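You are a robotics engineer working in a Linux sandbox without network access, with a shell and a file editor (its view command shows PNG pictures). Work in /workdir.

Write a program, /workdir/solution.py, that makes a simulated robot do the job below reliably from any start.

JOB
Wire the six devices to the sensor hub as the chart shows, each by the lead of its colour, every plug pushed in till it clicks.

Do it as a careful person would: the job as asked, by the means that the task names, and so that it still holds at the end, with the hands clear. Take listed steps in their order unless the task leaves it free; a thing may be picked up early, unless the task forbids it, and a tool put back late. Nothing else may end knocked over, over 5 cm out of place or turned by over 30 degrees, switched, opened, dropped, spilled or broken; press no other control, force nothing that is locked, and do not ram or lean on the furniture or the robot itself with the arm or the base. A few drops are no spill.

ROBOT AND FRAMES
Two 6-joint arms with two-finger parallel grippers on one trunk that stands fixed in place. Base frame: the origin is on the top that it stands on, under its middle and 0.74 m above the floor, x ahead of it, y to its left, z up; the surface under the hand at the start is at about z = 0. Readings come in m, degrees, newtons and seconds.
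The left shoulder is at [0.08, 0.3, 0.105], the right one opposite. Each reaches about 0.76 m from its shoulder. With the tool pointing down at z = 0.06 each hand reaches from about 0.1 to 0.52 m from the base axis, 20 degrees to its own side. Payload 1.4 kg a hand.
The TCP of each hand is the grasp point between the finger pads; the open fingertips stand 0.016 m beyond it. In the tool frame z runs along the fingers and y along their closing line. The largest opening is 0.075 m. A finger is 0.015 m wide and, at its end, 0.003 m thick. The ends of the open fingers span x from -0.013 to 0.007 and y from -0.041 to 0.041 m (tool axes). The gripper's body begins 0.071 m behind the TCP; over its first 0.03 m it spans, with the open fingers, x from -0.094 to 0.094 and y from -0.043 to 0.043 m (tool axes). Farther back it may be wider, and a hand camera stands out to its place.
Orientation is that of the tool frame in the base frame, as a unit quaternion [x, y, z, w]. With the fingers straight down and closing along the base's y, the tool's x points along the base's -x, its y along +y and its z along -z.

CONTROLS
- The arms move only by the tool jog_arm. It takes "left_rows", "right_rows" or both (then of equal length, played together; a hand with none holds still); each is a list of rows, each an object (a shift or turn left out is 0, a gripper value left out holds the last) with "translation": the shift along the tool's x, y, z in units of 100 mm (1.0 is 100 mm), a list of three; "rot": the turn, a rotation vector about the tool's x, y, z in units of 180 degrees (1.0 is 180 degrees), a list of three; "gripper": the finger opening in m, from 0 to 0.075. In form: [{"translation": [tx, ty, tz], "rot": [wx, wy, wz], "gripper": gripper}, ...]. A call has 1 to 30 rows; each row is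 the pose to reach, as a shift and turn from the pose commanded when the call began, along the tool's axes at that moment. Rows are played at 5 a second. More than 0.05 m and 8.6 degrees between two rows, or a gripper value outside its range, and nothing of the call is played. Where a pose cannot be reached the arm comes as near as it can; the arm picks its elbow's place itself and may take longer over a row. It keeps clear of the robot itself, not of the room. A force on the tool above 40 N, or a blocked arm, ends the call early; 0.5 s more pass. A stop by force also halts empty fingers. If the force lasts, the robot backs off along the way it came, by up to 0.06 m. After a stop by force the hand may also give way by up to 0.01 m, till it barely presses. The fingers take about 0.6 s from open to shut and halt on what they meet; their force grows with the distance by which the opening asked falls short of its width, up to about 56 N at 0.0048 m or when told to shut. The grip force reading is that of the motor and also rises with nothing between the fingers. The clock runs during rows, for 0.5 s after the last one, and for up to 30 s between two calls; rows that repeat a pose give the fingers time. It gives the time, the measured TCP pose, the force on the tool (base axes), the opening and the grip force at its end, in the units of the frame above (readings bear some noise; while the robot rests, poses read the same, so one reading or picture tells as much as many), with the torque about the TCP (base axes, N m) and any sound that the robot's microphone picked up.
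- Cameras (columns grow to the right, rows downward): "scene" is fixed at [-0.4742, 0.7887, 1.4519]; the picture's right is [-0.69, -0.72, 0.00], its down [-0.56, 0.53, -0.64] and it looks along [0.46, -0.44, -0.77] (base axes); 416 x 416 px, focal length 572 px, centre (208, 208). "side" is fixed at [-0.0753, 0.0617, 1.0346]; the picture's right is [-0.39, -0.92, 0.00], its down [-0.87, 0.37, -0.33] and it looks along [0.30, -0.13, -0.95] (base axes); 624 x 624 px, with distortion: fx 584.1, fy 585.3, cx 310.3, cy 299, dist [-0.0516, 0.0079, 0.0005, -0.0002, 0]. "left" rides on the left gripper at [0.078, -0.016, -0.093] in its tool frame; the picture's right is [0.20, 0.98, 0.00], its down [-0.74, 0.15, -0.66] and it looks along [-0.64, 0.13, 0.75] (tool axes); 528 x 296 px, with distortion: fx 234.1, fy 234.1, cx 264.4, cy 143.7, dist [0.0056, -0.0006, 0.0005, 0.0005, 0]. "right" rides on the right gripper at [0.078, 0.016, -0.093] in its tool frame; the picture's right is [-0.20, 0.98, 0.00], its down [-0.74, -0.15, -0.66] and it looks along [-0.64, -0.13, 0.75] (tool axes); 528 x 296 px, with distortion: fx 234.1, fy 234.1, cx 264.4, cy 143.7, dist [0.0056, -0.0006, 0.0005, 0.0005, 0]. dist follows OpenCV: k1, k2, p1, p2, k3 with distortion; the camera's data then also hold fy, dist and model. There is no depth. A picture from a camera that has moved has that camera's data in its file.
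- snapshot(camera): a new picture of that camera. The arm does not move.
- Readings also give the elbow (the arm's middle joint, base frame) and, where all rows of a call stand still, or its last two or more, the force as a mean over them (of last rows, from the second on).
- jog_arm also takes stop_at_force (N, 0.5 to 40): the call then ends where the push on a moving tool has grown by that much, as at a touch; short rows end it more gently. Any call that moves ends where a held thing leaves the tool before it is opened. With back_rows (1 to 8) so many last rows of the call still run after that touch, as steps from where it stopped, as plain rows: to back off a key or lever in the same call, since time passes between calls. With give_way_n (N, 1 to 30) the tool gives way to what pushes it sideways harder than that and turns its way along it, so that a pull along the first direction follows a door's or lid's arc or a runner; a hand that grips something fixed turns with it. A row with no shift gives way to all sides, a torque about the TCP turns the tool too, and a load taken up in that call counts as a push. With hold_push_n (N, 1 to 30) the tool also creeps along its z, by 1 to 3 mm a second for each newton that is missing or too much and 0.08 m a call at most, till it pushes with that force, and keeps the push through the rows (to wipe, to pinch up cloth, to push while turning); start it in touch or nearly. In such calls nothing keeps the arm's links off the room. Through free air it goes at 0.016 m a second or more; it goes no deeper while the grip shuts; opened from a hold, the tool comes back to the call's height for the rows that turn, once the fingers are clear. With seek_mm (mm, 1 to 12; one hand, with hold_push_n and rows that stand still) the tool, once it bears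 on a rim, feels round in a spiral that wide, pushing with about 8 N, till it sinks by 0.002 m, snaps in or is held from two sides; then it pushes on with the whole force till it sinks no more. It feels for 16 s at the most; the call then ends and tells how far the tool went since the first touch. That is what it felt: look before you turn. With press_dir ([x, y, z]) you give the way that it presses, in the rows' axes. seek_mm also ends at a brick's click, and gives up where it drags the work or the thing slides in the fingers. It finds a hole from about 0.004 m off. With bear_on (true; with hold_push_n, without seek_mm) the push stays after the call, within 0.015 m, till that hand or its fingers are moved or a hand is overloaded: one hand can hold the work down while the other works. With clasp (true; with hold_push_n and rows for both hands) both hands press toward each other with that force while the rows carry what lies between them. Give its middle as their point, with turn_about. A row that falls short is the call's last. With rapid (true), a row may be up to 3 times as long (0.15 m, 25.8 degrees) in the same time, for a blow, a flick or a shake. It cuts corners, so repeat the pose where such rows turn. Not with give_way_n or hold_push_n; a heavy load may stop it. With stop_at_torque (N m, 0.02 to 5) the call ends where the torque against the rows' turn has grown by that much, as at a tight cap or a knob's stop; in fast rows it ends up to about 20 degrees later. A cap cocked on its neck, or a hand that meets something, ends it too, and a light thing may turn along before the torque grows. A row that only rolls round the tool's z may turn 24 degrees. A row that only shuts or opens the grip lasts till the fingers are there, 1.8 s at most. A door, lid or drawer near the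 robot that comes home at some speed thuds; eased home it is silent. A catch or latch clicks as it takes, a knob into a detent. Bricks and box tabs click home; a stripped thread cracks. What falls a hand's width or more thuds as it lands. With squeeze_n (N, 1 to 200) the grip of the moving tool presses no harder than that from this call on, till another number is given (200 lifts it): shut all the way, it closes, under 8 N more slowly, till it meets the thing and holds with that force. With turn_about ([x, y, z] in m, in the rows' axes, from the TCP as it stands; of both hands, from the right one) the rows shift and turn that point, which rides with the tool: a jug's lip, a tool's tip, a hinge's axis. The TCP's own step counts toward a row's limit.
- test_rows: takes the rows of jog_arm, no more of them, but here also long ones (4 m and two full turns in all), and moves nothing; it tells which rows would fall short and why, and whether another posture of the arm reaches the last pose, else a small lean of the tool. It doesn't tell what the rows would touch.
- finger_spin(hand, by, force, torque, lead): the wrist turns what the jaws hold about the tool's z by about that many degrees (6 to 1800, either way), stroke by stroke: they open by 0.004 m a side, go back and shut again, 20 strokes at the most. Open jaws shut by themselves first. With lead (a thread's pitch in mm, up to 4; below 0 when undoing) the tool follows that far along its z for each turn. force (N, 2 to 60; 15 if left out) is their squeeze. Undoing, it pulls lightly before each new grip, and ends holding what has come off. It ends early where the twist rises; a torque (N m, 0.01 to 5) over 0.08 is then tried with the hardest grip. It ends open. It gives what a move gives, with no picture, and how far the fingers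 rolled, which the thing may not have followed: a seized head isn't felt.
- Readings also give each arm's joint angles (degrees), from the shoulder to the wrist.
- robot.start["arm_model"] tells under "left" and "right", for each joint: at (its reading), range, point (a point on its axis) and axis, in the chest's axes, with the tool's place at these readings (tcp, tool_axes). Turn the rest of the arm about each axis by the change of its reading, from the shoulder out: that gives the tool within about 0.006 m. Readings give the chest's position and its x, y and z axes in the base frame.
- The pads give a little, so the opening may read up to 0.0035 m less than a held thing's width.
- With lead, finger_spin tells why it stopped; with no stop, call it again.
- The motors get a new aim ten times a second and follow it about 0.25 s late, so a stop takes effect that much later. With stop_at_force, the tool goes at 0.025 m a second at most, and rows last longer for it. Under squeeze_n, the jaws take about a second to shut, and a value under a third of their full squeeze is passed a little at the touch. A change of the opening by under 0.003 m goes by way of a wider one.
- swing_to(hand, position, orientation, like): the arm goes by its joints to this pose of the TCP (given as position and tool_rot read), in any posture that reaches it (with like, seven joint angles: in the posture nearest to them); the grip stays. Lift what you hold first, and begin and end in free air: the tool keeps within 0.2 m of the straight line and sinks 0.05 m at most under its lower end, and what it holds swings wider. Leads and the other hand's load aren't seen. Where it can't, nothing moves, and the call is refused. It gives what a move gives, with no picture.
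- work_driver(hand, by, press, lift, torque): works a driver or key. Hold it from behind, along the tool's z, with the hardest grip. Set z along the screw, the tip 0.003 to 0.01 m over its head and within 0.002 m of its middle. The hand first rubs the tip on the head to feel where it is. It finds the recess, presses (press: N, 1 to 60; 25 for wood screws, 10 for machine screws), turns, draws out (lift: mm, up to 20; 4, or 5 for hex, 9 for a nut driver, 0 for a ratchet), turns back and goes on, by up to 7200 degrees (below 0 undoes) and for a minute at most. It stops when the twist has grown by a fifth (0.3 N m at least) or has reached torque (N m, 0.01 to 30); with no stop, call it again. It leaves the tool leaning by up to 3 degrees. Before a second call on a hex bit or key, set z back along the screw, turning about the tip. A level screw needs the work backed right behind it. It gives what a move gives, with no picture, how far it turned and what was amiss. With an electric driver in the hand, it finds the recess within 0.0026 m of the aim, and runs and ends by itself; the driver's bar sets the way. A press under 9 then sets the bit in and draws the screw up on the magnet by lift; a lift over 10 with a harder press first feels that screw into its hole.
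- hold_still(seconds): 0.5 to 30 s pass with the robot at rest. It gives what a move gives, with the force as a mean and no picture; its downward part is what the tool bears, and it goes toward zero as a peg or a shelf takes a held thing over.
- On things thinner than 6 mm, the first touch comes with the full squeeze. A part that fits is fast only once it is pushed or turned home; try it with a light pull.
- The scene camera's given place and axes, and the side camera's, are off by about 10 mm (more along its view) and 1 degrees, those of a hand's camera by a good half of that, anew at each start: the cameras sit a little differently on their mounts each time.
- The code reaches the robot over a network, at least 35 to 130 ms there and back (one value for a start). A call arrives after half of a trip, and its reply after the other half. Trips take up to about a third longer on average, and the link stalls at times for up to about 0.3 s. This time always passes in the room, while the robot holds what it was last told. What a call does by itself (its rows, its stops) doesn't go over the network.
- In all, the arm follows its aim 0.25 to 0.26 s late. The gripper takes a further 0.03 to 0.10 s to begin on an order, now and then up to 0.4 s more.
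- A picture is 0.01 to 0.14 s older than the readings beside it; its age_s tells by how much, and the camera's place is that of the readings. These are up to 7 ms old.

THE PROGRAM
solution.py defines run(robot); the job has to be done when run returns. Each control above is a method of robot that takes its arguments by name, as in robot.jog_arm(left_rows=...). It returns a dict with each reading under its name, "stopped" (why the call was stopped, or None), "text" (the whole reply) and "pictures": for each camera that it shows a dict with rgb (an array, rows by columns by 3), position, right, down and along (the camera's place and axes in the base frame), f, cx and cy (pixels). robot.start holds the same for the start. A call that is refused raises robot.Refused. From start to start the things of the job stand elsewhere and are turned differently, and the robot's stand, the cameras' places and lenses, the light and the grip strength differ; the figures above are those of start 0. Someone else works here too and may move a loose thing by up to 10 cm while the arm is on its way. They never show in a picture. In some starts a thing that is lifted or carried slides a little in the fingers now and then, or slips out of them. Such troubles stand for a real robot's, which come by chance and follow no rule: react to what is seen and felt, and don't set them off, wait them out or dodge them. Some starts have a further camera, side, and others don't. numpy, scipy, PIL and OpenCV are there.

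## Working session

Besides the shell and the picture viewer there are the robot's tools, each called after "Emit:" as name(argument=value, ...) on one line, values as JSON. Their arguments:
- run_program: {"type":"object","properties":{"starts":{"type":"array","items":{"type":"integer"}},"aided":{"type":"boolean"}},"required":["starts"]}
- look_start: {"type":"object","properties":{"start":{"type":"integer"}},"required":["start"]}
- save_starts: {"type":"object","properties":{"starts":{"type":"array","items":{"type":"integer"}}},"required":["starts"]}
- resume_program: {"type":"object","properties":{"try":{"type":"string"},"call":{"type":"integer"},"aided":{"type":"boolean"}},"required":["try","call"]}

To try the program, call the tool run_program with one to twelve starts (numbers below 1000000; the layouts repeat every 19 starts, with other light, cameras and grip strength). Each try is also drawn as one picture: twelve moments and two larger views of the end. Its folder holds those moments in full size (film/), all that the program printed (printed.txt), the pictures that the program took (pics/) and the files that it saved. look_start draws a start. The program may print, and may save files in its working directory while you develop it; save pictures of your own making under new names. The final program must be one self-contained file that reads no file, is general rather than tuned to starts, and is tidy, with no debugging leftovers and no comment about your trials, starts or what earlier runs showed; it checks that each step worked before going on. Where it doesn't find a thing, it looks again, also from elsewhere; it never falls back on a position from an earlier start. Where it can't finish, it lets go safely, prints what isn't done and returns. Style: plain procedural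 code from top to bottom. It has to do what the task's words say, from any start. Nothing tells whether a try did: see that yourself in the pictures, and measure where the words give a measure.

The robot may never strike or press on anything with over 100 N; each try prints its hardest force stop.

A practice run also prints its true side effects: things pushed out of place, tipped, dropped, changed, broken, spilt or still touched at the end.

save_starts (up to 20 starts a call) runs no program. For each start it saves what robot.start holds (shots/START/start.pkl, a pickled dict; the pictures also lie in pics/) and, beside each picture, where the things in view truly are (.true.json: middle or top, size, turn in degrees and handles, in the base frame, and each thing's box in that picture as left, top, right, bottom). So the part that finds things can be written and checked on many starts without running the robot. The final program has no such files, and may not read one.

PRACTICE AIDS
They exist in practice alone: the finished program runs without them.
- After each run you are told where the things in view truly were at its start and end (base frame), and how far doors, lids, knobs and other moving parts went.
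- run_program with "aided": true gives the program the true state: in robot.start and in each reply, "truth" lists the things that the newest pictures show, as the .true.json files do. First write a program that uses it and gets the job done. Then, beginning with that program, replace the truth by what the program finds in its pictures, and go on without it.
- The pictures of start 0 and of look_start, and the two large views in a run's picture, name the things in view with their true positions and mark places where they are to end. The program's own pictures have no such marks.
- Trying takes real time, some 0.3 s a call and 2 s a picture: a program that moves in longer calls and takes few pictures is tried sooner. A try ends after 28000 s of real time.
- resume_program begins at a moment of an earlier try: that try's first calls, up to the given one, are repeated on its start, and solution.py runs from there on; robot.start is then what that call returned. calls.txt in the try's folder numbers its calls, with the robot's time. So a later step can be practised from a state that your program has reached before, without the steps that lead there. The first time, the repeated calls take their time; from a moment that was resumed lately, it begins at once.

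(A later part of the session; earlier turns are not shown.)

Emit:
run_program(starts=[1,2,6,13,0,8], aided=true)

```text
start 1: the program ran to its end; ended at 801 s after 577 calls; force stops 21, the hardest at 60 N; side effects: sw purple lead b is still touched; picture: runs/014_start1/film.png
truly, at the start (base frame, m): grey lead middle [0.175, 0.083, 0.003]; grey plug middle [0.262, 0.158, 0.007], turned -69.0 degrees; grey plug middle [0.29, 0.141, 0.007], turned -52.0 degrees; yellow lead middle [0.179, -0.015, 0.005]; yellow plug middle [0.3, 0.01, 0.007], turned 106.0 degrees; yellow plug middle [0.29, -0.049, 0.008], turned 64.0 degrees; orange lead middle [0.241, 0.283, 0.003]; orange plug middle [0.368, 0.292, 0.007], turned -100.0 degrees; orange plug middle [0.356, 0.229, 0.007], turned -100.0 degrees; blue lead middle [0.24, -0.281, 0.005]; blue plug middle [0.364, -0.244, 0.007], turned -83.0 degrees; blue plug middle [0.36, -0.302, 0.007], turned -87.0 degrees; green lead middle [0.191, -0.361, 0.004]; green plug middle [0.308, -0.404, 0.007], turned -122.0 degrees; green plug middle [0.274, -0.458, 0.007], turned -125.0 degrees; purple lead middle [0.252, -0.171, 0.003]
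truly, at the end (base frame, m): grey lead middle [0.303, 0.081, 0.021]; grey plug middle [0.39, 0.13, 0.01], turned -136.0 degrees; grey plug middle [0.404, -0.025, 0.034], turned -86.0 degrees; yellow lead middle [0.308, 0.115, 0.015]; yellow plug middle [0.405, 0.197, 0.035], turned 91.0 degrees; yellow plug middle [0.408, 0.075, 0.007], turned 61.0 degrees; orange lead middle [0.289, 0.015, 0.013]; orange plug middle [0.349, 0.196, 0.007], turned -27.0 degrees; orange plug middle [0.405, -0.109, 0.035], turned -91.0 degrees; blue lead middle [0.297, -0.194, 0.01]; blue plug middle [0.404, -0.067, 0.034], turned -89.0 degrees; blue plug middle [0.398, -0.331, 0.007], turned -115.0 degrees; green lead middle [0.257, -0.325, 0.011]; purple lead middle [0.295, -0.119, 0.006]; purple plug middle [0.375, -0.18, 0.007], turned -140.0 degrees; purple plug middle [0.408, -0.143, 0.042], turned -117.0 degrees
dev limit
filled 5 clock 801.2

start 2: the program ran to its end; ended at 801 s after 591 calls; force stops 10, the hardest at 48 N; side effects: sw grey lead a is still touched; picture: runs/014_start2/film.png
truly, at the start (base frame, m): grey lead middle [0.229, 0.125, 0.003]; grey plug middle [0.331, 0.201, 0.007], turned -68.0 degrees; grey plug middle [0.355, 0.142, 0.007], turned -68.0 degrees; yellow lead middle [0.231, -0.026, 0.004]; yellow plug middle [0.336, 0.046, 0.007], turned -68.0 degrees; yellow plug middle [0.357, -0.015, 0.007], turned -70.0 degrees; orange lead middle [0.25, 0.3, 0.003]; orange plug middle [0.373, 0.333, 0.007], turned -89.0 degrees; orange plug middle [0.373, 0.269, 0.007], turned -89.0 degrees; blue lead middle [0.256, -0.175, 0.003]; blue plug middle [0.38, -0.201, 0.007], turned -116.0 degrees; blue plug middle [0.351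, -0.258, 0.007], turned -116.0 degrees; green lead middle [0.296, -0.382, 0.003]; green plug middle [0.409, -0.324, 0.007], turned -77.0 degrees; green plug middle [0.423, -0.387, 0.007], turned -77.0 degrees; purple lead middle [0.284, -0.093, 0.004]
truly, at the end (base frame, m): grey lead middle [0.361, -0.042, 0.029]; grey plug middle [0.421, 0.026, 0.043], turned -95.0 degrees; grey plug middle [0.434, 0.067, 0.007], turned 138.0 degrees; yellow lead middle [0.34, 0.139, 0.025]; yellow plug middle [0.454, 0.246, 0.035], turned -88.0 degrees; yellow plug middle [0.423, 0.017, 0.018], turned -83.0 degrees; orange lead middle [0.309, 0.008, 0.011]; orange plug middle [0.36, 0.163, 0.007], turned -35.0 degrees; orange plug middle [0.454, -0.059, 0.035], turned -90.0 degrees; blue lead middle [0.311, -0.095, 0.008]; blue plug middle [0.454, -0.018, 0.034], turned -88.0 degrees; blue plug middle [0.351, -0.26, 0.007], turned -153.0 degrees; green lead middle [0.297, -0.382, 0.003]; green plug middle [0.41, -0.324, 0.007], turned -77.0 degrees; green plug middle [0.423, -0.387, 0.007], turned -77.0 degrees; purple lead middle [0.392, -0.234, 0.013]
dev limit
filled 4 clock 801.1

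start 6: the program ran to its end; ended at 801 s after 525 calls; force stops 9, the hardest at 69 N; side effects: sw green lead a is still touched; picture: runs/014_start6/film.png
truly, at the start (base frame, m): grey lead middle [0.305, 0.175, 0.005]; grey plug middle [0.398, 0.235, 0.008], turned 133.0 degrees; grey plug middle [0.43, 0.189, 0.007], turned 93.0 degrees; yellow lead middle [0.282, 0.06, 0.003]; yellow plug middle [0.41, 0.08, 0.007], turned -90.0 degrees; yellow plug middle [0.399, 0.018, 0.007], turned -99.0 degrees; orange lead middle [0.267, 0.389, 0.003]; orange plug middle [0.391, 0.413, 0.007], turned -93.0 degrees; orange plug middle [0.387, 0.349, 0.007], turned -93.0 degrees; blue lead middle [0.256, -0.155, 0.003]; blue plug middle [0.381, -0.176, 0.007], turned -114.0 degrees; blue plug middle [0.354, -0.235, 0.007], turned -114.0 degrees; green lead middle [0.291, -0.313, 0.003]; green plug middle [0.414, -0.284, 0.007], turned -91.0 degrees; green plug middle [0.412, -0.348, 0.007], turned -91.0 degrees; purple lead middle [0.25, -0.025, 0.003]
truly, at the end (base frame, m): grey lead middle [0.385, 0.23, 0.022]; grey plug middle [0.454, 0.386, 0.034], turned 93.0 degrees; grey plug middle [0.454, 0.074, 0.035], turned 93.0 degrees; yellow lead middle [0.345, 0.184, 0.01]; yellow plug middle [0.455, 0.296, 0.035], turned -88.0 degrees; yellow plug middle [0.43, 0.026, 0.007], turned -143.0 degrees; orange lead middle [0.358, 0.071, 0.02]; orange plug middle [0.455, 0.207, 0.034], turned -90.0 degrees; orange plug middle [0.454, -0.009, 0.034], turned -89.0 degrees; blue lead middle [0.344, -0.081, 0.019]; blue plug middle [0.453, 0.032, 0.035], turned -87.0 degrees; blue plug middle [0.454, -0.182, 0.035], turned -94.0 degrees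; green lead middle [0.327, -0.207, 0.01]; green plug middle [0.423, -0.094, 0.035], turned -91.0 degrees; green plug middle [0.432, -0.355, 0.007], turned -134.0 degrees; purple lead middle [0.303, -0.268, 0.013]
dev limit
filled 8 clock 801.1

start 13: the program ran to its end; ended at 801 s after 558 calls; force stops 16, the hardest at 52 N; side effects: none; picture: runs/014_start13/film.png
truly, at the start (base frame, m): grey lead middle [0.253, 0.019, 0.004]; grey plug middle [0.378, 0.043, 0.007], turned -94.0 degrees; grey plug middle [0.373, -0.021, 0.007], turned -94.0 degrees; yellow lead middle [0.267, -0.022, 0.003]; yellow plug middle [0.39, 0.01, 0.007], turned -90.0 degrees; yellow plug middle [0.39, -0.054, 0.007], turned -90.0 degrees; orange lead middle [0.288, 0.117, 0.003]; orange plug middle [0.388, 0.195, 0.007], turned -67.0 degrees; orange plug middle [0.413, 0.136, 0.007], turned -67.0 degrees; blue lead middle [0.298, -0.338, 0.003]; blue plug middle [0.389, -0.249, 0.007], turned -60.0 degrees; blue plug middle [0.421, -0.305, 0.007], turned -60.0 degrees; green lead middle [0.258, -0.445, 0.003]; green plug middle [0.376, -0.398, 0.007], turned -83.0 degrees; green plug middle [0.384, -0.462, 0.007], turned -83.0 degrees; purple lead middle [0.225, -0.143, 0.003]
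truly, at the end (base frame, m): grey lead middle [0.364, 0.131, 0.021]; grey plug middle [0.455, 0.286, 0.035], turned -88.0 degrees; grey plug middle [0.454, -0.024, 0.034], turned -92.0 degrees; yellow lead middle [0.356, 0.08, 0.02]; yellow plug middle [0.454, 0.015, 0.036], turned 101.0 degrees; yellow plug middle [0.453, 0.196, 0.034], turned -87.0 degrees; orange lead middle [0.366, 0.017, 0.02]; orange plug middle [0.455, 0.107, 0.036], turned -90.0 degrees; orange plug middle [0.455, -0.108, 0.035], turned -93.0 degrees; blue lead middle [0.414, -0.108, 0.037]; blue plug middle [0.454, -0.066, 0.035], turned -94.0 degrees; blue plug middle [0.454, -0.28, 0.035], turned -98.0 degrees; green lead middle [0.34, -0.284, 0.015]; green plug middle [0.455, -0.193, 0.035], turned -90.0 degrees; green plug middle [0.454, -0.373, 0.034], turned -90.0 degrees; purple lead middle [0.364, -0.306, 0.018]
dev limit
filled 12 clock 801.0

start 0: the program ran to its end; ended at 802 s after 530 calls; force stops 16, the hardest at 55 N; side effects: sw green lead a is still touched; picture: runs/014_start0/film.png
truly, at the start (base frame, m): grey lead middle [0.224, 0.185, 0.003]; grey plug middle [0.345, 0.223, 0.007], turned -88.0 degrees; grey plug middle [0.348, 0.159, 0.007], turned -88.0 degrees; yellow lead middle [0.211, 0.069, 0.004]; yellow plug middle [0.337, 0.093, 0.007], turned -95.0 degrees; yellow plug middle [0.329, 0.024, 0.007], turned -91.0 degrees; orange lead middle [0.22, 0.319, 0.003]; orange plug middle [0.334, 0.373, 0.007], turned -79.0 degrees; orange plug middle [0.347, 0.31, 0.007], turned -79.0 degrees; blue lead middle [0.197, -0.149, 0.003]; blue plug middle [0.317, -0.186, 0.007], turned -122.0 degrees; blue plug middle [0.284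, -0.241, 0.007], turned -122.0 degrees; green lead middle [0.213, -0.401, 0.003]; green plug middle [0.318, -0.33, 0.007], turned -70.0 degrees; green plug middle [0.339, -0.39, 0.007], turned -70.0 degrees; purple lead middle [0.259, 0.001, 0.003]
truly, at the end (base frame, m): grey lead middle [0.316, 0.233, 0.016]; grey plug middle [0.405, 0.387, 0.035], turned -89.0 degrees; grey plug middle [0.404, 0.076, 0.034], turned -94.0 degrees; yellow lead middle [0.289, 0.204, 0.019]; yellow plug middle [0.405, 0.296, 0.035], turned -88.0 degrees; yellow plug middle [0.405, 0.117, 0.035], turned -90.0 degrees; orange lead middle [0.22, 0.319, 0.003]; orange plug middle [0.334, 0.373, 0.007], turned -79.0 degrees; orange plug middle [0.347, 0.31, 0.007], turned -79.0 degrees; blue lead middle [0.295, -0.076, 0.015]; blue plug middle [0.404, 0.032, 0.034], turned -88.0 degrees; blue plug middle [0.405, -0.183, 0.035], turned -91.0 degrees; green lead middle [0.278, -0.204, 0.017]; green plug middle [0.373, -0.094, 0.041], turned -84.0 degrees; green plug middle [0.404, -0.273, 0.034], turned -91.0 degrees; purple lead middle [0.313, -0.206, 0.022]
dev limit
filled 9 clock 801.8

start 8: the program ran to its end; ended at 801 s after 569 calls; force stops 9, the hardest at 59 N; side effects: sw grey lead a is still touched; picture: runs/014_start8/film.png
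truly, at the start (base frame, m): grey lead middle [0.19, 0.064, 0.004]; grey plug middle [0.282, 0.151, 0.007], turned -60.0 degrees; grey plug middle [0.313, 0.095, 0.007], turned -63.0 degrees; yellow lead middle [0.29, 0.042, 0.003]; yellow plug middle [0.412, 0.073, 0.007], turned -91.0 degrees; yellow plug middle [0.412, 0.009, 0.007], turned -91.0 degrees; orange lead middle [0.234, 0.338, 0.003]; orange plug middle [0.359, 0.316, 0.007], turned -114.0 degrees; orange plug middle [0.332, 0.258, 0.007], turned -114.0 degrees; blue lead middle [0.265, -0.192, 0.004]; blue plug middle [0.391, -0.184, 0.008], turned -98.0 degrees; blue plug middle [0.379, -0.245, 0.007], turned -101.0 degrees; green lead middle [0.203, -0.311, 0.003]; green plug middle [0.33, -0.313, 0.007], turned -106.0 degrees; green plug middle [0.312, -0.375, 0.007], turned -106.0 degrees; purple lead middle [0.299, -0.145, 0.004]
truly, at the end (base frame, m): grey lead middle [0.277, 0.022, 0.028]; grey plug middle [0.392, -0.013, 0.06], turned -76.0 degrees; grey plug middle [0.357, 0.14, 0.007], turned -36.0 degrees; yellow lead middle [0.329, 0.174, 0.012]; yellow plug middle [0.455, 0.247, 0.035], turned -89.0 degrees; yellow plug middle [0.421, 0.044, 0.007], turned -130.0 degrees; orange lead middle [0.328, 0.046, 0.012]; orange plug middle [0.379, 0.225, 0.007], turned -24.0 degrees; orange plug middle [0.454, -0.059, 0.034], turned -90.0 degrees; blue lead middle [0.41, -0.152, 0.021]; blue plug middle [0.455, -0.017, 0.035], turned -89.0 degrees; blue plug middle [0.403, -0.32, 0.007], turned -21.0 degrees; green lead middle [0.21, -0.318, 0.003]; green plug middle [0.319, -0.364, 0.007], turned -128.0 degrees; green plug middle [0.317, -0.382, 0.007], turned -109.0 degrees; purple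 lead middle [0.394, -0.227, 0.016]
dev limit
filled 4 clock 801.0
```

```bash
cd /workdir; ls runs | tail -6
```

```text
014_start0
014_start1
014_start13
014_start2
014_start6
014_start8
```

```bash
cd /workdir; python3 br.py 014_start13 014_start0 014_start6
```

```text
== 014_start13  nopath[326, 21, 140]
52 v13 grey 
58 v14 grey 375,-17 y-5 m0.06|379,48 y-5 m0.07 >s0 l hov15 m0.06 p0/0 E0,8,10,12,14>0 G0.3 m0.33 A0.2 m0.39 L18 snap16 OK
89 v19 purp 349,-163 y3 m0.01|345,-98 y3 m0.01 >s11 r hov20 m0.01 p0 E0,8,10,12,14>0 G1.2 m0.02 A0.7 m0.05 L23 snap19 OK
121 v24 yell 390,-50 y-1 m0.01 >s1 l hov25 m0.01 p0/0 E0,8,10,12,14>0 G1.1 m0.01 A0.8 m0.19 L28 snap19 OK
160 v29 gree 374,-395 y6 m0.01|380,-459 y6 m0.05 >s10 r hov30 m0.02 p0/0 E32,8,129,12,168>-25 [170 F 45 N] NOGRIP 25.1 [172 F 49 N]
174 v31 gree 374,-394 y6 m0.01|380,-459 y6 m0.03 >s10 r hov32 m0.02 p0/0 E27,8,91,12,169>-25 NOGRIP 23.9 [186 F 52 N]
189 v33 gree 374,-394 y7 m0.01|381,-458 y7 m0.01 >s10 r hov34 m0.02 p0/0 E23,8,80,12,149>-25 NOGRIP 25.1 [201 F 50 N]
204 v35 blue 418,-303 y30 m0.01|388,-247 y29 m0.01 >s5 r hov36 m0.01 p0/0 E0,8,10,12,14>0 G0.9 m0.02 A-0.0 m0.05 L39 snap16 OK
236 v40 oran 416,140 y23 m0.01|391,200 y23 m0.01 >s6 r hov41 m0.01 p0/0 E0,8,10,12>0 G2.6 m0.01 A-0.1 m0.06 L44 snap19 OK
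274 v45 grey 
276 v46 grey 322,-42 y-95 m0.06 >s4 l hov47 m0.15 p0/-6 E1,64,10,40,43>0 G0.0 m0.14 A0.0 m0.21 L50 x17 L51 x17 L52 snap19 OK
343 v53 purp 373,-156 y66 m0.01 >s7 r hov54 m0.02 p0 E0,8,10,12,14>0 G1.0 m0.02 A-0.1 m0.04 L57 snap19 OK
375 v58 blue 422,-252 y-51 m0.01 >s9 r hov59 m0.03 p0/-7 E0,8,12>0 G1.0 m0.03 A1.1 m0.06 L62 snap19 OK
410 v63 oran 416,213 y58 m0.02 >s2 l hov64 m0.02 p0/0 E50,66,10,25>26 G-1.1 minf A-1.0 m0.09 L67 [440 F 40 N] x12 L68 [452 F 40 N] x12 L69 [464 blocked] x12 A-0.2 m0.06 L71 [479 blocked] x12 L72 [495 blocked] x12 L73 [508 F 40 N] x12 down
518 v74 oran 378,139 y28 m0.02 >s2 l hov75 m0.03 p0/-4 E13,71,10,72,14>26 G1.8 m0.10 A-0.8 m0.07 L78 [545 F 40 N] x7 L79 [558 F 40 N] x7 L80 snap19 OK
580 v81 yell 
583 v82 yell 356,-131 y-63 m0.03|453,94 y-20 m0.29 >s3 l hov83 m0.04 p0/0 E0,77,14,44,22>0 G0.5 m0.15 A0.8 minf L86 [617 F 40 N] x5 L87 [630 F 40 N] x4 L88 snap16 OK
652 v89 gree 381,-457 y7 m0.01|374,-393 y7 m0.16 >s8 r hov90 m0.12 p0/0 E66,8,10,12,14>-25 [661 F 48 N] NOGRIP 25.3 [664 F 49 N]
666 v91 gree 381,-457 y6 m0.01|375,-393 y6 m0.17 >s8 r hov92 m0.12 p0/0 E71,8,10,12,14>-25 [676 F 48 N] NOGRIP 24.5
682 v93 gree 381,-457 y6 m0.01|374,-393 y6 m0.17 >s8 r hov94 m0.12 p0/0 E70,8,10,12,14>-25 [692 F 50 N] NOGRIP 25.1 [694 F 52 N]
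718 v101 gree 381,-457 y7 m0.01|374,-393 y6 m0.15 >s10 r hov102 m0.01 p0/0 E1,8,48,12,114>0 G1.4 m0.04 A0.3 m0.08 L105 snap16 OK
746 v106 gree 424,-337 y-2 m0.01 >s8 r hov107 m0.01 p0/0 E0,8,10,12>0 G-0.8 m0.04 A-1.3 m0.11 L110 snap19 OK
== 014_start0 
54 v14 grey 345,217 y2 m0.03|348,154 y3 m0.06 >s0 l hov15 m0.11 p0/0 E0,8,10,12,14>0 G-0.3 m0.60 A1.0 m0.41 L18 snap16 OK
87 v19 purp 376,-52 y-38 m0.01|340,-106 y-36 m0.01 >s11 r hov20 m0.01 p0 E0,8,10,12,14>0 G0.2 m0.03 A0.4 m0.05 L23 snap16 OK
120 v24 yell 331,1 y6 m0.01|338,88 y1 m0.01 >s1 l hov25 m0.01 p0/0 E0,8,10,12,14>0 G-0.1 m0.00 A0.2 m0.23 L28 snap16 OK
151 v29 gree 343,-396 y20 m0.01|321,-335 y20 m0.13 >s10 r hov30 m0.01 p0/0 E0,8,10,12,14>0 G-0.1 m0.06 A-0.1 m0.07 L33 snap19 [174 blocked] OK
180 v34 blue 288,-241 y-26 m0.01|319,-190 y-31 m0.03 >s5 l hov35 m0.04 p0/0 E2,31,10,12,14>0 G0.2 m0.20 A-1.1 m0.14 L38 x12 L39 [224 F 40 N] x6 L40 snap19 OK
246 v41 oran 347,306 y11 m0.01|334,369 y11 m0.01 >s6 l hov42 m0.01 p0/0 E211,8,10,12,57>-25 [258 F 50 N] NOGRIP 25.2
263 v43 oran 346,307 y11 m0.01|334,370 y11 m0.01 >s6 l hov44 m0.01 p0/0 E173,8,10,12,46>-25 [275 F 50 N] NOGRIP 24.3 [277 F 54 N]
280 v45 oran 346,307 y11 m0.01|334,370 y11 m0.01 >s6 l hov46 m0.01 p0/0 E28,8,10,12,53>-25 [291 F 49 N] NOGRIP 24.6
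297 v47 grey 369,171 y-37 m0.04 >s4 l hov48 m0.04 p0/0 E0,8,10,12>0 G1.4 m0.37 A-3.6 m0.31 L51 snap16 OK
331 v52 purp 
334 v53 purp 
337 v54 purp 
340 v55 purp 
343 v56 purp 327,34 y100 m0.02 >s7 r hov57 m0.08 p-15 E33,12,145,12,149>-25 NOGRIP 6.0
369 v58 purp 319,34 y95 m0.03 >s7 r hov59 m0.07 p0 E25,21,10,12,14>26 G-0.2 m0.20 A2.1 m0.09 L62 x15 L63 x15 L64 x15 A0.1 m0.09 L66 [451 F 40 N] x11 L67 [465 F 40 N] x10 L68 x16 down
490 v69 purp 333,-52 y42 m0.02 >s7 r hov70 m0.01 p0 E0,8,10,12,14>0 G0.6 m0.02 A0.2 m0.05 L73 snap16 OK
522 v74 blue 292,-232 y-70 m0.01 >s9 l hov75 m0.01 p0/0 E17,31,48,26,78>0 G0.5 m0.05 A0.0 m0.08 L78 snap16 OK
563 v79 oran 334,369 y11 m0.01|346,306 y10 m0.01 >s2 l hov80 m0.01 p0/0 E29,8,122,12,207>-25 [574 F 48 N] NOGRIP 25.2 [576 F 55 N]
580 v81 oran 334,369 y11 m0.01|346,306 y10 m0.01 >s2 l hov82 m0.01 p0/0 E30,8,122,12,187>-25 [591 F 54 N] NOGRIP 24.3
597 v83 oran 334,369 y11 m0.01|346,306 y10 m0.03 >s2 l hov84 m0.01 p0/0 E39,8,136,12,123>-25 [607 F 52 N] NOGRIP 25.2 [610 F 47 N]
613 v85 yell 348,60 y-46 m0.01|347,306 y23 m0.29 >s3 l hov86 m0.01 p0/0 E114,34,11,47,20>26 G-0.4 m0.01 A-0.3 m0.03 L89 snap16 OK
651 v90 gree 394,-252 y-6 m0.01 >s8 r hov91 m0.01 p0/0 E0,8,12>0 G-0.2 m0.05 A-0.4 m0.11 L94 [676 F 40 N] x3 L95 [691 blocked] x5 L96 [703 blocked] x8 A-0.7 m0.16 L98 x18 L99 x20 L100 [753 F 40 N] x17 down
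764 v101 gree 355,-104 y-10 m0.06 >s8 r hov102 m0.15 p0/-2 E0,51,10,23,14>0 G0.1 m0.19 A-0.8 m0.28 L105 [788 F 40 N] x3 L106 [800 F 40 N] x3
== 014_start6 
53 v14 grey 395,237 y41 m0.07|425,189 y2 m0.09 >s0 l hov15 m0.07 p0/-4 E0,8,10,12,14>0 G1.1 m0.20 A2.3 m0.20 L18 snap16 OK
88 v19 purp 347,-96 y-21 m0.01|370,-35 y-21 m0.01 >s11 r hov20 m0.01 p0 E0,8,10,12,14>0 G1.1 m0.04 A0.3 m0.05 L23 snap19 OK
126 v24 yell 394,20 y-9 m0.01|405,81 y-1 m0.01 >s1 l hov25 m0.01 p0/0 E0,8,10,12,14>0 G1.2 m0.02 A-0.1 m0.28 L28 snap16 OK
161 v29 gree 406,-283 y-2 m0.01|404,-348 y-2 m0.04 >s10 r hov30 m0.17 p0/0 E148,116,64,53>-42 [171 F 48 N] NOGRIP 24.6 [173 F 60 N]
176 v31 gree 407,-283 y-2 m0.01|406,-348 y-3 m0.05 >s10 r hov32 m0.18 p0/0 E191,124,76,48>-42 [186 F 49 N] NOGRIP 25.2 [188 F 59 N]
191 v33 gree 407,-283 y-2 m0.01|405,-348 y-2 m0.05 >s10 r hov34 m0.17 p0/0 E192,113,123,44>-42 [201 F 48 N] NOGRIP 25.2 [204 F 69 N]
206 v35 blue 349,-234 y-25 m0.01|375,-175 y-25 m0.01 >s5 l hov36 m0.01 p0/0 E0,8,10,12,14>0 G-0.3 m0.08 A1.0 m0.05 L39 x13 L40 [251 F 40 N] x6 L41 snap16 OK
270 v42 oran 389,415 y-4 m0.01|385,351 y-4 m0.01 >s6 l hov43 m0.01 p0/0 E0,11,10,15,14>0 G1.3 minf A0.2 m0.09 L46 snap22 OK
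305 v47 grey 426,277 y10 m0.12|445,332 y13 m0.20|416,118 y60 m0.30|400,123 y59 m0.30 >s4 l hov48 m0.91 p0/0
312 v49 grey 411,236 y-52 m0.03 >s4 l hov50 m0.02 p0/0 E0,8,10,18>0 G5.0 minf A-4.6 m0.37 L53 snap16 OK
349 v54 purp 
351 v55 purp 
354 v56 purp 
357 v57 purp 
360 v58 purp 
364 v59 purp 
370 v60 purp 368,33 y96 m0.10 >s7 r hov61 m0.26 p0 E51,56,10,12,14>26 G-1.3 minf A-1.0 minf L64 x21 L65 x21 L66 x21 A0.6 minf L68 x21 L69 x21 L70 x21 down
504 v71 purp 393,-57 y-31 m0.04 >s7 l hov72 m0.04 p-11 E42,39,10,40,14>26 G0.7 m0.03 A0.4 m0.04 L75 x19 L76 x18 L77 x18 A0.3 m0.07 L79 x18 L80 x18 L81 x18 down
636 v82 purp 355,-56 y52 m0.23 >s7 r hov83 m0.13 p0 E59,8,48,12,49>-25 [648 F 44 N] NOGRIP 24.9 [650 F 43 N]
653 v84 blue 353,-223 y-70 m0.01 >s9 l hov85 m0.01 p0/0 E0,8,10,12,98>0 G1.7 m0.03 A0.0 m0.04 L88 snap19 OK
696 v89 oran 409,174 y53 m0.01 >s2 l hov90 m0.02 p-16/-16 E0,8,12>0 G1.0 m0.04 A0.1 m0.06 L93 snap16 OK
728 v94 yell 424,27 y-53 m0.08 >s3 l hov95 m0.01 p0/0 E160,8,106,13,217>-25 NOGRIP 24.6
746 v96 yell 425,29 y-53 m0.04 >s3 l hov97 m0.01 p0/0 E188,8,113,12,240>-25 NOGRIP 24.9
765 v98 yell 427,30 y-53 m0.03 >s3 l hov99 m0.01 p0/0 E196,8,117,12,240>-25 NOGRIP 24.9
784 v100 gree 407,-284 y-2 m0.01|407,-351 y-2 m0.05 >s8 r hov101 m0.01 p0/0 E0,8,10,12>0 G-0.6 m0.06 A0.1 m0.09
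```

```bash
cd /workdir; python3 br.py 014_start1 014_start2 014_start8 | cut -c1-260; cat al.py
```

```text
== 014_start1 
55 v14 grey 261,164 y21 m0.02|289,147 y38 m0.03 >s0 l hov15 m0.05 p-8/0 E0,8,10,12,14>0 G-0.6 m0.47 A-2.4 m0.60 L18 [80 blocked] x3 L19 [93 blocked] x6 L20 [109 blocked] x13 A-6.0 m0.38 L22 [125 blocked] x18 L23 [138 blocked] x22 L24 [151 F 40 N] x23 down
162 v25 grey 405,208 y-131 m0.20 >s0 NO GRIP
165 v26 grey 407,211 y-95 m0.29 >s0 NO GRIP
171 v27 purp 371,-145 y24 m0.01|346,-86 y24 m0.01 >s11 r hov28 m0.01 p0/0 E0,8,10,12>0 G-0.1 m0.02 A0.4 m0.05 L31 [196 F 40 N] x-3 L32 [210 blocked] x-0 L33 [224 F 40 N] x2 A-2.9 m0.09 L35 [239 F 44 N] x6 L36 [252 F 40 N] x8 L37 [265 F 43 N] x10 down
275 v38 purp 349,-465 y-9 m0.01 >s11 r hov39 m0.03 p0/0 E0,8,16,12>0 G2.3 m0.03 A0.0 m0.08 L42 [297 F 40 N] x3 L43 [308 F 40 N] x3 L44 [320 F 43 N] x3 A-1.5 m0.06 L46 [336 F 41 N] x4 L47 [348 F 45 N] x4 L48 [360 F 45 N] x4 down
371 v49 purp 325,-466 y-11 m0.01 >s11 r hov50 m0.03 p0/0 E0,8,10,12,14>0 G2.0 m0.02 A0.4 m0.06 L53 [395 F 48 N] x4 L54 [409 F 50 N] x7 L55 [420 F 42 N] x7 A-3.4 m0.15 L57 [434 F 40 N] x6 L58 [446 F 45 N] x7 L59 [457 F 46 N] x8 down
470 v60 yell 287,-46 y-26 m0.01|297,13 y15 m0.01 >s1 l hov61 m0.01 p0/0 E0,8,10,12,14>0 G-0.3 m0.02 A1.2 m0.18 L64 snap19 OK
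509 v65 gree 300,-407 y-32 m0.01 >s10 r hov66 m0.01 p0/0 E0,8,10,12,14>0 G3.3 m0.07 A-1.1 m0.10 L69 snap16 OK
540 v70 blue 362,-285 y-10 m0.05|358,-302 y10 m0.08 >s5 r hov71 m0.08 p0/0 E260,8,15,12>-25 [550 F 52 N] NOGRIP 24.7 [552 F 60 N]
555 v72 blue 360,-326 y2 m0.01|363,-285 y-10 m0.01 >s5 r hov73 m0.01 p0/0 E0,8,10,12>0 G1.8 m0.02 A0.6 m0.06 L76 snap16 OK
590 v77 oran 366,302 y-9 m0.01|355,232 y-12 m0.01 >s6 l hov78 m0.02 p0/0 E0,8,24,12>0 G1.1 m0.02 A-0.9 m0.15 L81 [620 F 40 N] x1 L82 x9 L83 snap16 OK
653 v84 grey 356,101 y-41 m0.06|365,168 y-120 m0.15 >s4 l hov85 m0.07 p0/0 E216,181,10,48,14>26 G-3.9 minf A-2.2 m0.15 L88 x12 L89 x12 L90 snap19 OK
726 v91 purp 313,-438 y-21 m0.01 >s7 r hov92 m0.02 p0/0 E0,8,10,12,14>0 G2.3 m0.03 A-0.6 m0.05 L95 x13 L96 x16 L97 x21 A-1.6 m0.18 L99
== 014_start2 
52 v14 grey 353,140 y22 m0.03|329,201 y22 m0.06 >s0 l hov15 m0.09 p0/0 E0,8,10,12,14>0 G2.4 m0.18 A1.1 m0.24 L18 [74 F 40 N] x8 L19 [88 blocked] x8 L20 [100 blocked] x12 A-4.9 m0.12 L22 [118 blocked] x19 L23 [132 blocked] x21 L24 [144 F 40 N] x23 down
155 v25 grey 407,324 y-37 m0.09 >s0 l hov26 m0.04 p0/-13 E0,8,12>0 G-0.8 m0.21 A-3.3 m0.32 L29 [181 blocked] x10 L30 [194 blocked] x19 L31 [207 blocked] x20 A-4.8 m0.19 L33 [224 blocked] x22 L34 [237 F 40 N] x22 L35 [251 F 40 N] x22 down
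262 v36 grey 449,108 y-30 m0.04|404,324 y-23 m0.08 >s0 l hov37 m0.08 p0/-15 E0,8,14>0 G-1.0 m0.21 A-4.1 m0.38 L40 [283 blocked] x6 L41 [294 blocked] x6 L42 [308 blocked] x6 A-2.8 m0.33 L44 [323 blocked] x8 L45 [336 blocked] x16 L46 [348 blocked] x19 down
361 v47 purp 408,-86 y-9 m0.01|395,-149 y-12 m0.01 >s11 r hov48 m0.01 p0 E0,8,10,12,14>0 G1.0 m0.04 A0.6 m0.04 L51 snap16 OK
396 v52 yell 318,9 y59 m0.02|381,-108 y66 m0.02 >s1 r hov53 m0.01 p0/0 E0,8,10,12,14>0 G1.7 m0.01 A-1.1 m0.31 L56 x18 L57 x17 L58 snap16 OK
470 v59 gree 406,-325 y13 m0.01|420,-388 y13 m0.04 >s10 r hov60 m0.15 p0/0 E37,51,14>-42 NOGRIP 24.8 [483 F 46 N]
486 v61 gree 406,-325 y13 m0.01|420,-388 y13 m0.09 >s10 r hov62 m0.14 p0/0 E81,62,12>-42 NOGRIP 24.8 [499 F 48 N]
502 v63 gree 406,-326 y13 m0.01|419,-389 y13 m0.10 >s10 r hov64 m0.12 p0/0 E100,33,12>-42 [514 F 40 N] NOGRIP 25.3
520 v65 blue 350,-260 y-24 m0.01|378,-201 y-25 m0.02 >s5 l hov66 m0.02 p0/0 E0,79,10,84,14>0 G0.9 minf A1.2 m0.19 L69 snap16 OK
558 v70 oran 389,281 y-17 m0.05|373,268 y3 m0.19 >s6 l hov71 m0.26 p0/0 E109,26,74,17,14>42 G1.2 m0.08 A0.1 m0.09 L74 snap16 OK
598 v75 grey 399,170 y8 m0.12 >s4 l hov76 m0.41 p0/-9 E89,113,10,22,14>26 G0.0 minf A4.0 minf L79 x19 L80 x19 L81 x19 A4.7 minf L83 x19 L84 x19 L85 x19 down
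713 v86 grey 432,68 y49 m0.04|377,51 y-18 m0.07 >s4 l hov87 m0.18 p0/0 E0,204,45,273,41>0 G1.3 minf A-0.5 minf L90 x10 L91 [753 F 40 N] x1 L92 x12 A-2.2 minf L94 [785 F 42 N] x2 L95 [798 F 40 N] x2
== 014_start8 
54 v14 grey 280,156 y30 m0.03|311,99 y27 m0.03 >s0 l hov15 m0.05 p0/0 E0,8,10,12,14>0 [64 F 40 N] G3.0 m0.22 A2.1 m0.17 L18 [80 blocked] x14 L19 [94 blocked] x17 L20 x28 down REACH
139 v21 grey 
141 v22 grey 298,341 y10 m0.06 >s0 l hov23 m0.13 p0/-1 E0,45,10,46,14>0 G0.1 m0.25 A0.1 m0.25 L26 [165 blocked] x9 L27 x9 down REACH
213 v28 grey 
215 v29 grey 302,337 y9 m0.07 >s0 l hov30 m0.15 p0/0 E0,65,10,43,14>0 G-1.1 m0.17 A-2.6 m0.32 L33 [243 F 40 N] x10 L34 [258 blocked] x10 L35 [270 F 40 N] x9 A0.0 m0.32 L37 [289 F 40 N] x10 L38 [302 blocked] x10 L39 [314 blocked] x10 down
327 v40 purp 419,-129 y21 m0.01|397,-69 y21 m0.01 >s11 r hov41 m0.01 p0 E0,8,10,12>0 G0.3 m0.02 A0.4 m0.06 L44 snap16 OK
362 v45 yell 407,76 y-1 m0.01|408,10 y-1 m0.01 >s1 l hov46 m0.01 p0/0 E0,8,10,12,14>0 G-0.3 m0.01 A0.1 m0.24 L49 snap19 OK
397 v50 gree 308,-374 y-16 m0.01|322,-357 y-26 m0.04 >s10 r hov51 m0.01 p0/0 E58,8,12,12,16>-25 [407 F 51 N] NOGRIP 24.6 [409 F 59 N]
412 v52 gree 308,-374 y-14 m0.01|315,-355 y-35 m0.02 >s10 r hov53 m0.01 p0/0 E130,8,10,12,16>-25 [422 F 50 N] NOGRIP 24.6 [424 F 53 N]
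427 v54 gree 308,-374 y-15 m0.01|321,-348 y-31 m0.03 >s10 r hov55 m0.01 p0/0 E0,8,10,12,15>0 [436 F 40 N] NOGRIP 16.6
442 v56 blue 409,-362 y2 m0.30 >s5 r hov57 m0.26 p0/0 E93,83,10,58>26 G-1.0 minf A1.1 m0.10 L60 snap16 OK
479 v61 oran 330,261 y-25 m0.01|327,292 y-40 m0.01 >s6 l hov62 m0.01 p0/0 E0,8,13,12,53>0 G0.9 m0.03 A-1.0 m0.11 L65 x17 L66 x17 L67 x17 A0.8 m0.06 L69 x17 L70 x17 L71 x18 down
600 v72 oran 378,-55 y-29 m0.01 >s6 l hov73 m0.01 p0/0 E4,8,64,12,14>0 G0.2 m0.01 A0.1 m0.07 L76 x13 L77 x13 L78 snap19 OK
667 v79 grey 369,334 y3 m0.04 >s4 l hov80 m0.05 p0/-15 E0,8,10,12,14>0 G1.0 m0.21 A0.0 m0.12 L83 x16 L84 x21 L85 x24 A-2.3 m0.26 L87 x24 L88 x25 L89 x25 down
787 v90 grey 350,148 y53 m0.03|384,13 y-38 m0.08 >s4 l hov91 m0.06 p0/-18 E0,8,30,12,98>0 G0.1 m0.07
"""al.py RUNS: true alignment at each lined pose"""
from br import *
def true_sockets(L,job):
    ys=[];xs=[]
    P_=socket_points(job['rail'])
    for tag,t,c,d,truth in L:
        if tag=='filled':
            q=near(truth,d['colour'],P_[d['socket']]-[0.016,0,0])
            if q and np.linalg.norm(q['centre']-P_[d['socket']]+[0.016,0,0])<0.012:
                ys.append(q['centre'][1]+0.02*np.sin(((q['yaw']%180)-90)*DEG)-SOCKET_PLACES[d['socket']]); xs.append(q['centre'][0]+0.0155)
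    return np.array([[np.median(xs),np.median(ys)+p,0.0345] for p in SOCKET_PLACES]),np.array(ys)-np.median(ys)
def align(run):
    L,st,job=loadrun(run); S,res=true_sockets(L,job); n=-1; col=''
    print('==',run,'gauge',((socket_points(job['rail'])-S).mean(0)*1e3).round(1),'yaw',round(job['rail'][3]/DEG,2),'res',(res*1e3).round(1))
    rows=[]
    for tag,t,c,d,truth in L:
        if tag=='look': n+=1
        col=d.get('colour',col)
        if tag=='lined':
            q=near(truth,col,d['plug'][:3,3])
            if not q: rows.append(None); continue
            yaw=(q['yaw']%180)-90; h=(q['foot_top_z'][1]-q['foot_top_z'][0]); p=q['tilt']-90
            if q['yaw']>0: p=-p
            tip=q['centre']+0.025*np.array([np.cos(p*DEG),np.sin(yaw*DEG),np.sin(p*DEG)])
            rows.append(['v%d %s s%d r%d true %s y%d p%d | aimed %s estp %.0f |'%(n,col[:4],d['socket'],d['roll'],((tip-S[d['socket']])*1e3).round(1),yaw,p,((d['tip']-d['target'])*1e3).round(1),np.arcsin(d['plug'][2,0])/DEG)])
        if tag=='push' and rows and rows[-1]: rows[-1].append('%.0f'%(d['tip'][0]*1e3)+(' SNAP' if 'snap' in d['heard'] else ''))
    for r in rows:
        if r: print(*r)
if __name__=='__main__':
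    for r in sys.argv[1:]: align(r)
```

```bash
cd /workdir; python3 al.py 014_start1 014_start8 014_start0 | cut -c1-150
```

```text
== 014_start1 gauge [-4.7  0.7  0.6] yaw -0.72 res [ 0.7 -1.   0.  -0.7  1. ]
v18 grey s0 r0 true [-7.9  1.7  7.8] y0 p10 | aimed [-6.3  0.9  1.2] estp -0 | 3 6 3
v19 grey s0 r0 true [-8.9  1.5 15.6] y2 p19 | aimed [-6.6 -0.4  4.8] estp 0 | 4 8 11 6
v20 grey s0 r0 true [-12.5   2.   15.1] y3 p33 | aimed [-6.3  0.2 -1.5] estp 0 | 7 12 15 13
v22 grey s0 r0 true [-20.5   5.7  27.2] y7 p56 | aimed [-6.4  2.7  3.4] estp 0 | 15 19 21 18
v23 grey s0 r0 true [-27.4   2.1  28.1] y8 p71 | aimed [-6.9 -2.8  1.4] estp -0 | 19 22 24 22
v24 grey s0 r0 true [-35.2   4.1  36.5] y8 p87 | aimed [-7.1  0.6  7.7] estp -0 | 22 25 26 23
v31 purp s11 r0 true [-50.5 332.3 -27.5] y60 p0 | aimed [-6.5 -1.4  1.2] estp -0 | -2 1 3 -3
v32 purp s11 r0 true [-46.5 319.1 -27.5] y64 p0 | aimed [-6.  -1.4  5.9] estp 1 | -2 2 4 -0
v33 purp s11 r0 true [-47.5 317.7 -27.5] y62 p0 | aimed [-6.9 -0.8 -1.4] estp 0 | 0 4 6 2
v35 purp s11 r0 true [-50.5 303.5 -27.5] y61 p0 | aimed [-6.6  2.3  1.7] estp 0 | 4 8 11 6
v36 purp s11 r0 true [-50.5 303.3 -27.5] y60 p0 | aimed [-7.2 -3.4  1.8] estp 0 | 6 11 8
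v37 purp s11 r0 true [-50.5 302.3 -27.5] y60 p0 | aimed [-6.1 -1.   8.5] estp 0 | 9 14 10
v42 purp s11 r0 true [-45.5 295.9 -27.5] y54 p0 | aimed [-6.5  0.3  2.4] estp -0 | 4 7 3
v43 purp s11 r0 true [-40.5 294.9 -27.5] y54 p0 | aimed [-7.1  0.8  5.8] estp 0 | 4 7 3
v44 purp s11 r0 true [-37.5 295.6 -27.5] y53 p0 | aimed [-6.6 -0.1 -2.5] estp -0 | 4 8 3
v46 purp s11 r0 true [-33.5 294.3 -27.5] y45 p0 | aimed [-6.8  3.9  3. ] estp 0 | 5 8 4
v47 purp s11 r0 true [-31.5 296.6 -27.5] y46 p0 | aimed [-7.8 -2.7  1.5] estp 0 | 5 8 4
v48 purp s11 r0 true [-30.5 298.5 -27.5] y49 p0 | aimed [-7.8  0.7  6.7] estp -0 | 5 9 4
v53 purp s11 r0 true [-22.5 286.8 -27.5] y50 p0 | aimed [-7.   0.2  1.1] estp -0 | 4 7 10 4
v54 purp s11 r0 true [-19.5 285.2 -27.5] y48 p0 | aimed [-7.6  0.4  3.5] estp 0 | 5 9 11 7
v55 purp s11 r0 true [-19.5 287.  -27.5] y44 p0 | aimed [-7.6 -0.5 -1.2] estp 0 | 7 11 7
v57 purp s11 r0 true [-17.5 285.3 -27.5] y45 p0 | aimed [-6.6  2.9  2.8] estp 0 | 5 11 6
v58 purp s11 r0 true [-17.5 285.6 -27.5] y46 p0 | aimed [-6.2 -2.5  3. ] estp -0 | 8 11 7
v59 purp s11 r0 true [-17.5 285.6 -27.5] y46 p0 | aimed [-7.8 -0.1  8.6] estp 0 | 8 12 8
v64 yell s1 r0 true [-8.5  0.7  2.1] y0 p-1 | aimed [-7.7  0.9  1.2] estp -0 | 4 12 16 SNAP
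v69 gree s10 r0 true [-2.5 -2.9  5.8] y1 p3 | aimed [-6.9 -1.9  2.8] estp -0 | -0 9 SNAP
v76 blue s5 r0 true [-6.5 -0.9  1.4] y1 p2 | aimed [-8.1  0.7 -0.1] estp -0 | 3 13 SNAP
v81 oran s6 r-10 true [-0.5  4.7  2.5] y0 p0 | aimed [-2.6  3.7  1.6] estp 0 | 2 6 8 1
v82 oran s6 r-10 true [-5.5  0.2  7.9] y-1 p1 | aimed [-6.5  0.7  5.4] estp 0 | 1 5 7 9
v83 oran s6 r-10 true [-5.5 -0.3  1.9] y0 p1 | aimed [-7.2 -0.  -0.6] estp 0 | 3 13 SNAP
v88 grey s4 r0 true [-9.5  1.   2.4] y3 p2 | aimed [-7.6 -0.8  0.5] estp -0 | 5 9 11 12
v89 grey s4 r0 true [-10.5  -0.    7.4] y3 p2 | aimed [-6.9 -1.   4.4] estp -0 | 5 9 10 12
v90 grey s4 r0 true [-11.5   1.4   0.8] y4 p3 | aimed [-7.8  0.  -2.2] estp -0 | 5 13 18 SNAP
v95 purp s7 r0 true [ -4.5 -26.3 -27.5] y7 p0 | aimed [-7.5 -0.2 -0.5] estp 0 | 5 9 10 13
v96 purp s7 r0 true [ -3.5 -32.  -27.5] y3 p0 | aimed [-6.9  1.2  3.4] estp -0 | 7 10 12 16
v97 purp s7 r0 true [ -1.5 -44.  -27.5] y-6 p0 | aimed [-6.8 -0.9 -3.3] estp 0 | 10 16 19 21
v99 purp s7 r0 true [-32.5 -39.4 -27.5] y-40 p0 | aimed [-6.4  3.6  1. ] estp -0 | 16 20 21
== 014_start8 gauge [-4.6  2.   0.5] yaw 0.0 res [ 0.7 -0.3  0. ]
v18 grey s0 r0 true [-18.5   2.1   6.5] y1 p0 | aimed [-6.3  0.4  1.4] estp 0 | 13 16 17 14
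v19 grey s0 r0 true [-18.7  -0.8  13. ] y-1 p8 | aimed [-6.6 -0.5  4.5] estp 0 | 14 17 19 17
v20 grey s0 r0 true [-23.2   1.3  11.8] y-3 p27 | aimed [-7.1  0.6 -3. ] estp -0 | 18 21 24 28
v26 grey s0 r0 true [-14.5   2.1   4.5] y1 p0 | aimed [-6.7  0.9  1.8] estp 0 | 9 12 9
v27 grey s0 r0 true [-15.5   3.1   6.9] y1 p1 | aimed [-7.7  0.1  3.5] estp 0 | 9 12 13 9
v33 grey s0 r0 true [-16.5   0.7   1.5] y0 p0 | aimed [-8.  -1.9  0.4] estp 0 | 10 13 14 10
v34 grey s0 r0 true [-15.5   3.    6.4] y3 p2 | aimed [-7.  -0.3  4.5] estp 0 | 10 13 14 10
v35 grey s0 r0 true [-15.5   4.    0.4] y3 p2 | aimed [-6.9  1.1 -1.5] estp 0 | 10 13 14 9
v37 grey s0 r0 true [-15.5   6.4   4.8] y4 p3 | aimed [-6.6  2.3  2. ] estp -0 | 10 13 14 10
v38 grey s0 r0 true [-16.5   1.4   4.8] y4 p3 | aimed [-7.8 -2.9  1.9] estp -0 | 10 13 14 10
v39 grey s0 r0 true [-16.6   4.8  10.2] y5 p4 | aimed [-7.2  0.3  7.4] estp 0 | 10 13 14 10
v49 yell s1 r0 true [-10.5   0.7   2.9] y0 p1 | aimed [-7.1  0.4  2.2] estp 0 | 5 8 17 SNAP
v60 blue s5 r0 true [-4.5  1.7  1.1] y0 p-1 | aimed [-7.   1.   1.6] estp 0 | 3 12 SNAP
v65 oran s6 r0 true [-15.5   0.1   4.1] y1 p-1 | aimed [-6.3 -0.1  1.5] estp -0 | 10 14 16 17
v66 oran s6 r0 true [-15.5   0.1   6.1] y1 p-1 | aimed [-6.7  0.2  4.3] estp -0 | 10 14 16 17
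v67 oran s6 r0 true [-16.5   0.1  -0.9] y1 p-1 | aimed [-6.5  0.4 -2.4] estp -0 | 11 14 16 17
v69 oran s6 r0 true [-15.5   5.1   3.1] y1 p-1 | aimed [-7.7  3.3  1.6] estp -0 | 11 15 16 17
v70 oran s6 r0 true [-15.5  -1.9   4.5] y1 p0 | aimed [-5.9 -2.7  2.4] estp 0 | 11 14 16 17
v71 oran s6 r0 true [-16.5   1.1   9.5] y1 p0 | aimed [-7.5  0.9  8. ] estp 0 | 11 15 16 18
v76 oran s6 r0 true [-10.5   1.7   2.9] y0 p1 | aimed [-5.7  0.6  2.6] estp 0 | 6 10 11 13
v77 oran s6 r0 true [-10.5   1.1   7.9] y1 p1 | aimed [-6.1 -0.1  5.8] estp -0 | 6 10 11 13
v78 oran s6 r0 true [-10.5   2.1  -0.1] y1 p1 | aimed [-6.7  1.  -2. ] estp -0 | 6 14 19 SNAP
v83 grey s4 r0 true [-13.2   3.3  12.5] y6 p14 | aimed [-7.4 -0.7  1.6] estp -0 | 9 12 13 16
v84 grey s4 r0 true [-16.2   5.8  18.8] y12 p27 | aimed [-7.4 -0.6  4. ] estp 0 | 11 14 18 21
v85 grey s4 r0 true [-21.4   9.2  18.7] y20 p50 | aimed [-6.4  0.4 -1.4] estp -0 | 16 20 23 24
v87 grey s4 r0 true [-24.4  13.4  23.4] y23 p61 | aimed [-7.   2.5  1.3] estp 0 | 18 22 23 24
v88 grey s4 r0 true [-25.8   6.4  25.6] y23 p62 | aimed [-6.5 -2.9  2.7] estp 0 | 19 22 23 25
v89 grey s4 r0 true [-25.4   9.8  28.4] y24 p61 | aimed [-5.9  0.1  7. ] estp -0 | 19 22 23 25
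== 014_start0 gauge [ 1.  -4.3  0.4] yaw 0.22 res [ 1.  1. -1.  0. -0. -1.  0.]
v18 grey s0 r0 true [-4.5  1.   0.5] y0 p0 | aimed [-6.8 -0.3  0.8] estp 0 | 3 11 SNAP
v28 yell s1 r0 true [-6.5  1.   1.9] y0 p1 | aimed [-6.2 -0.1  1.5] estp -0 | 2 13 SNAP
v33 gree s10 r0 true [-8.5  0.   2.8] y0 p3 | aimed [-7.5  0.5  1.1] estp -0 | 3 11 15 SNAP
v38 blue s5 r0 true [-11.5  -1.4   4.9] y-1 p1 | aimed [-6.9 -1.   1.5] estp 0 | 6 10 11 12
v39 blue s5 r0 true [-12.5   1.    6.9] y0 p1 | aimed [-7.3  0.8  4.1] estp -0 | 6 10 11 6
v40 blue s5 r0 true [-10.5   0.    1.9] y0 p1 | aimed [-5.7 -0.3 -0.7] estp 1 | 6 14 19 SNAP
v51 grey s4 r0 true [-5.5 -1.4  0.5] y-1 p0 | aimed [-7.1 -1.4  0.9] estp -0 | 3 13 SNAP
v78 blue s9 r-10 true [-6.5 -3.4  5.9] y-1 p1 | aimed [-7.3 -2.9  3.2] estp 0 | 5 16 SNAP
v89 yell s3 r0 true [-4.5  0.   1.5] y0 p0 | aimed [-6.7  0.8  0.4] estp -0 | 1 11 SNAP
v94 gree s8 r0 true [-8.5 -0.6  2.9] y1 p1 | aimed [-7.5 -1.3  1.7] estp 0 | 3 6 7 3
v95 gree s8 r0 true [-8.6  1.   8.7] y0 p5 | aimed [-6.   0.   5.6] estp 0 | 3 6 8 5
v96 gree s8 r0 true [-12.6   0.1   5.8] y-2 p17 | aimed [-8.4 -0.1 -1.9] estp -0 | 5 8 10 8
v98 gree s8 r0 true [-14.5   1.8  15.5] y-5 p37 | aimed [-6.4  3.2  2. ] estp -0 | 9 12 16 18
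v99 gree s8 r0 true [-20.   -5.5  20.2] y-8 p60 | aimed [-6.1 -2.7  1.9] estp 1 | 15 17 19 20
v100 gree s8 r0 true [-22.3  -2.9  27.3] y-9 p66 | aimed [-6.5  1.   7.9] estp 0 | 16 19 20 17
v105 gree s8 r0 true [-9.7  1.2  7. ] y5 p8 | aimed [-7.  -1.6  1. ] estp -0 | 3 6 7 3
v106 gree s8 r0 true [-8.8  2.6 12.4] y6 p9 | aimed [-6.4 -1.3  5.8] estp -0 | 4 7 8 3
```

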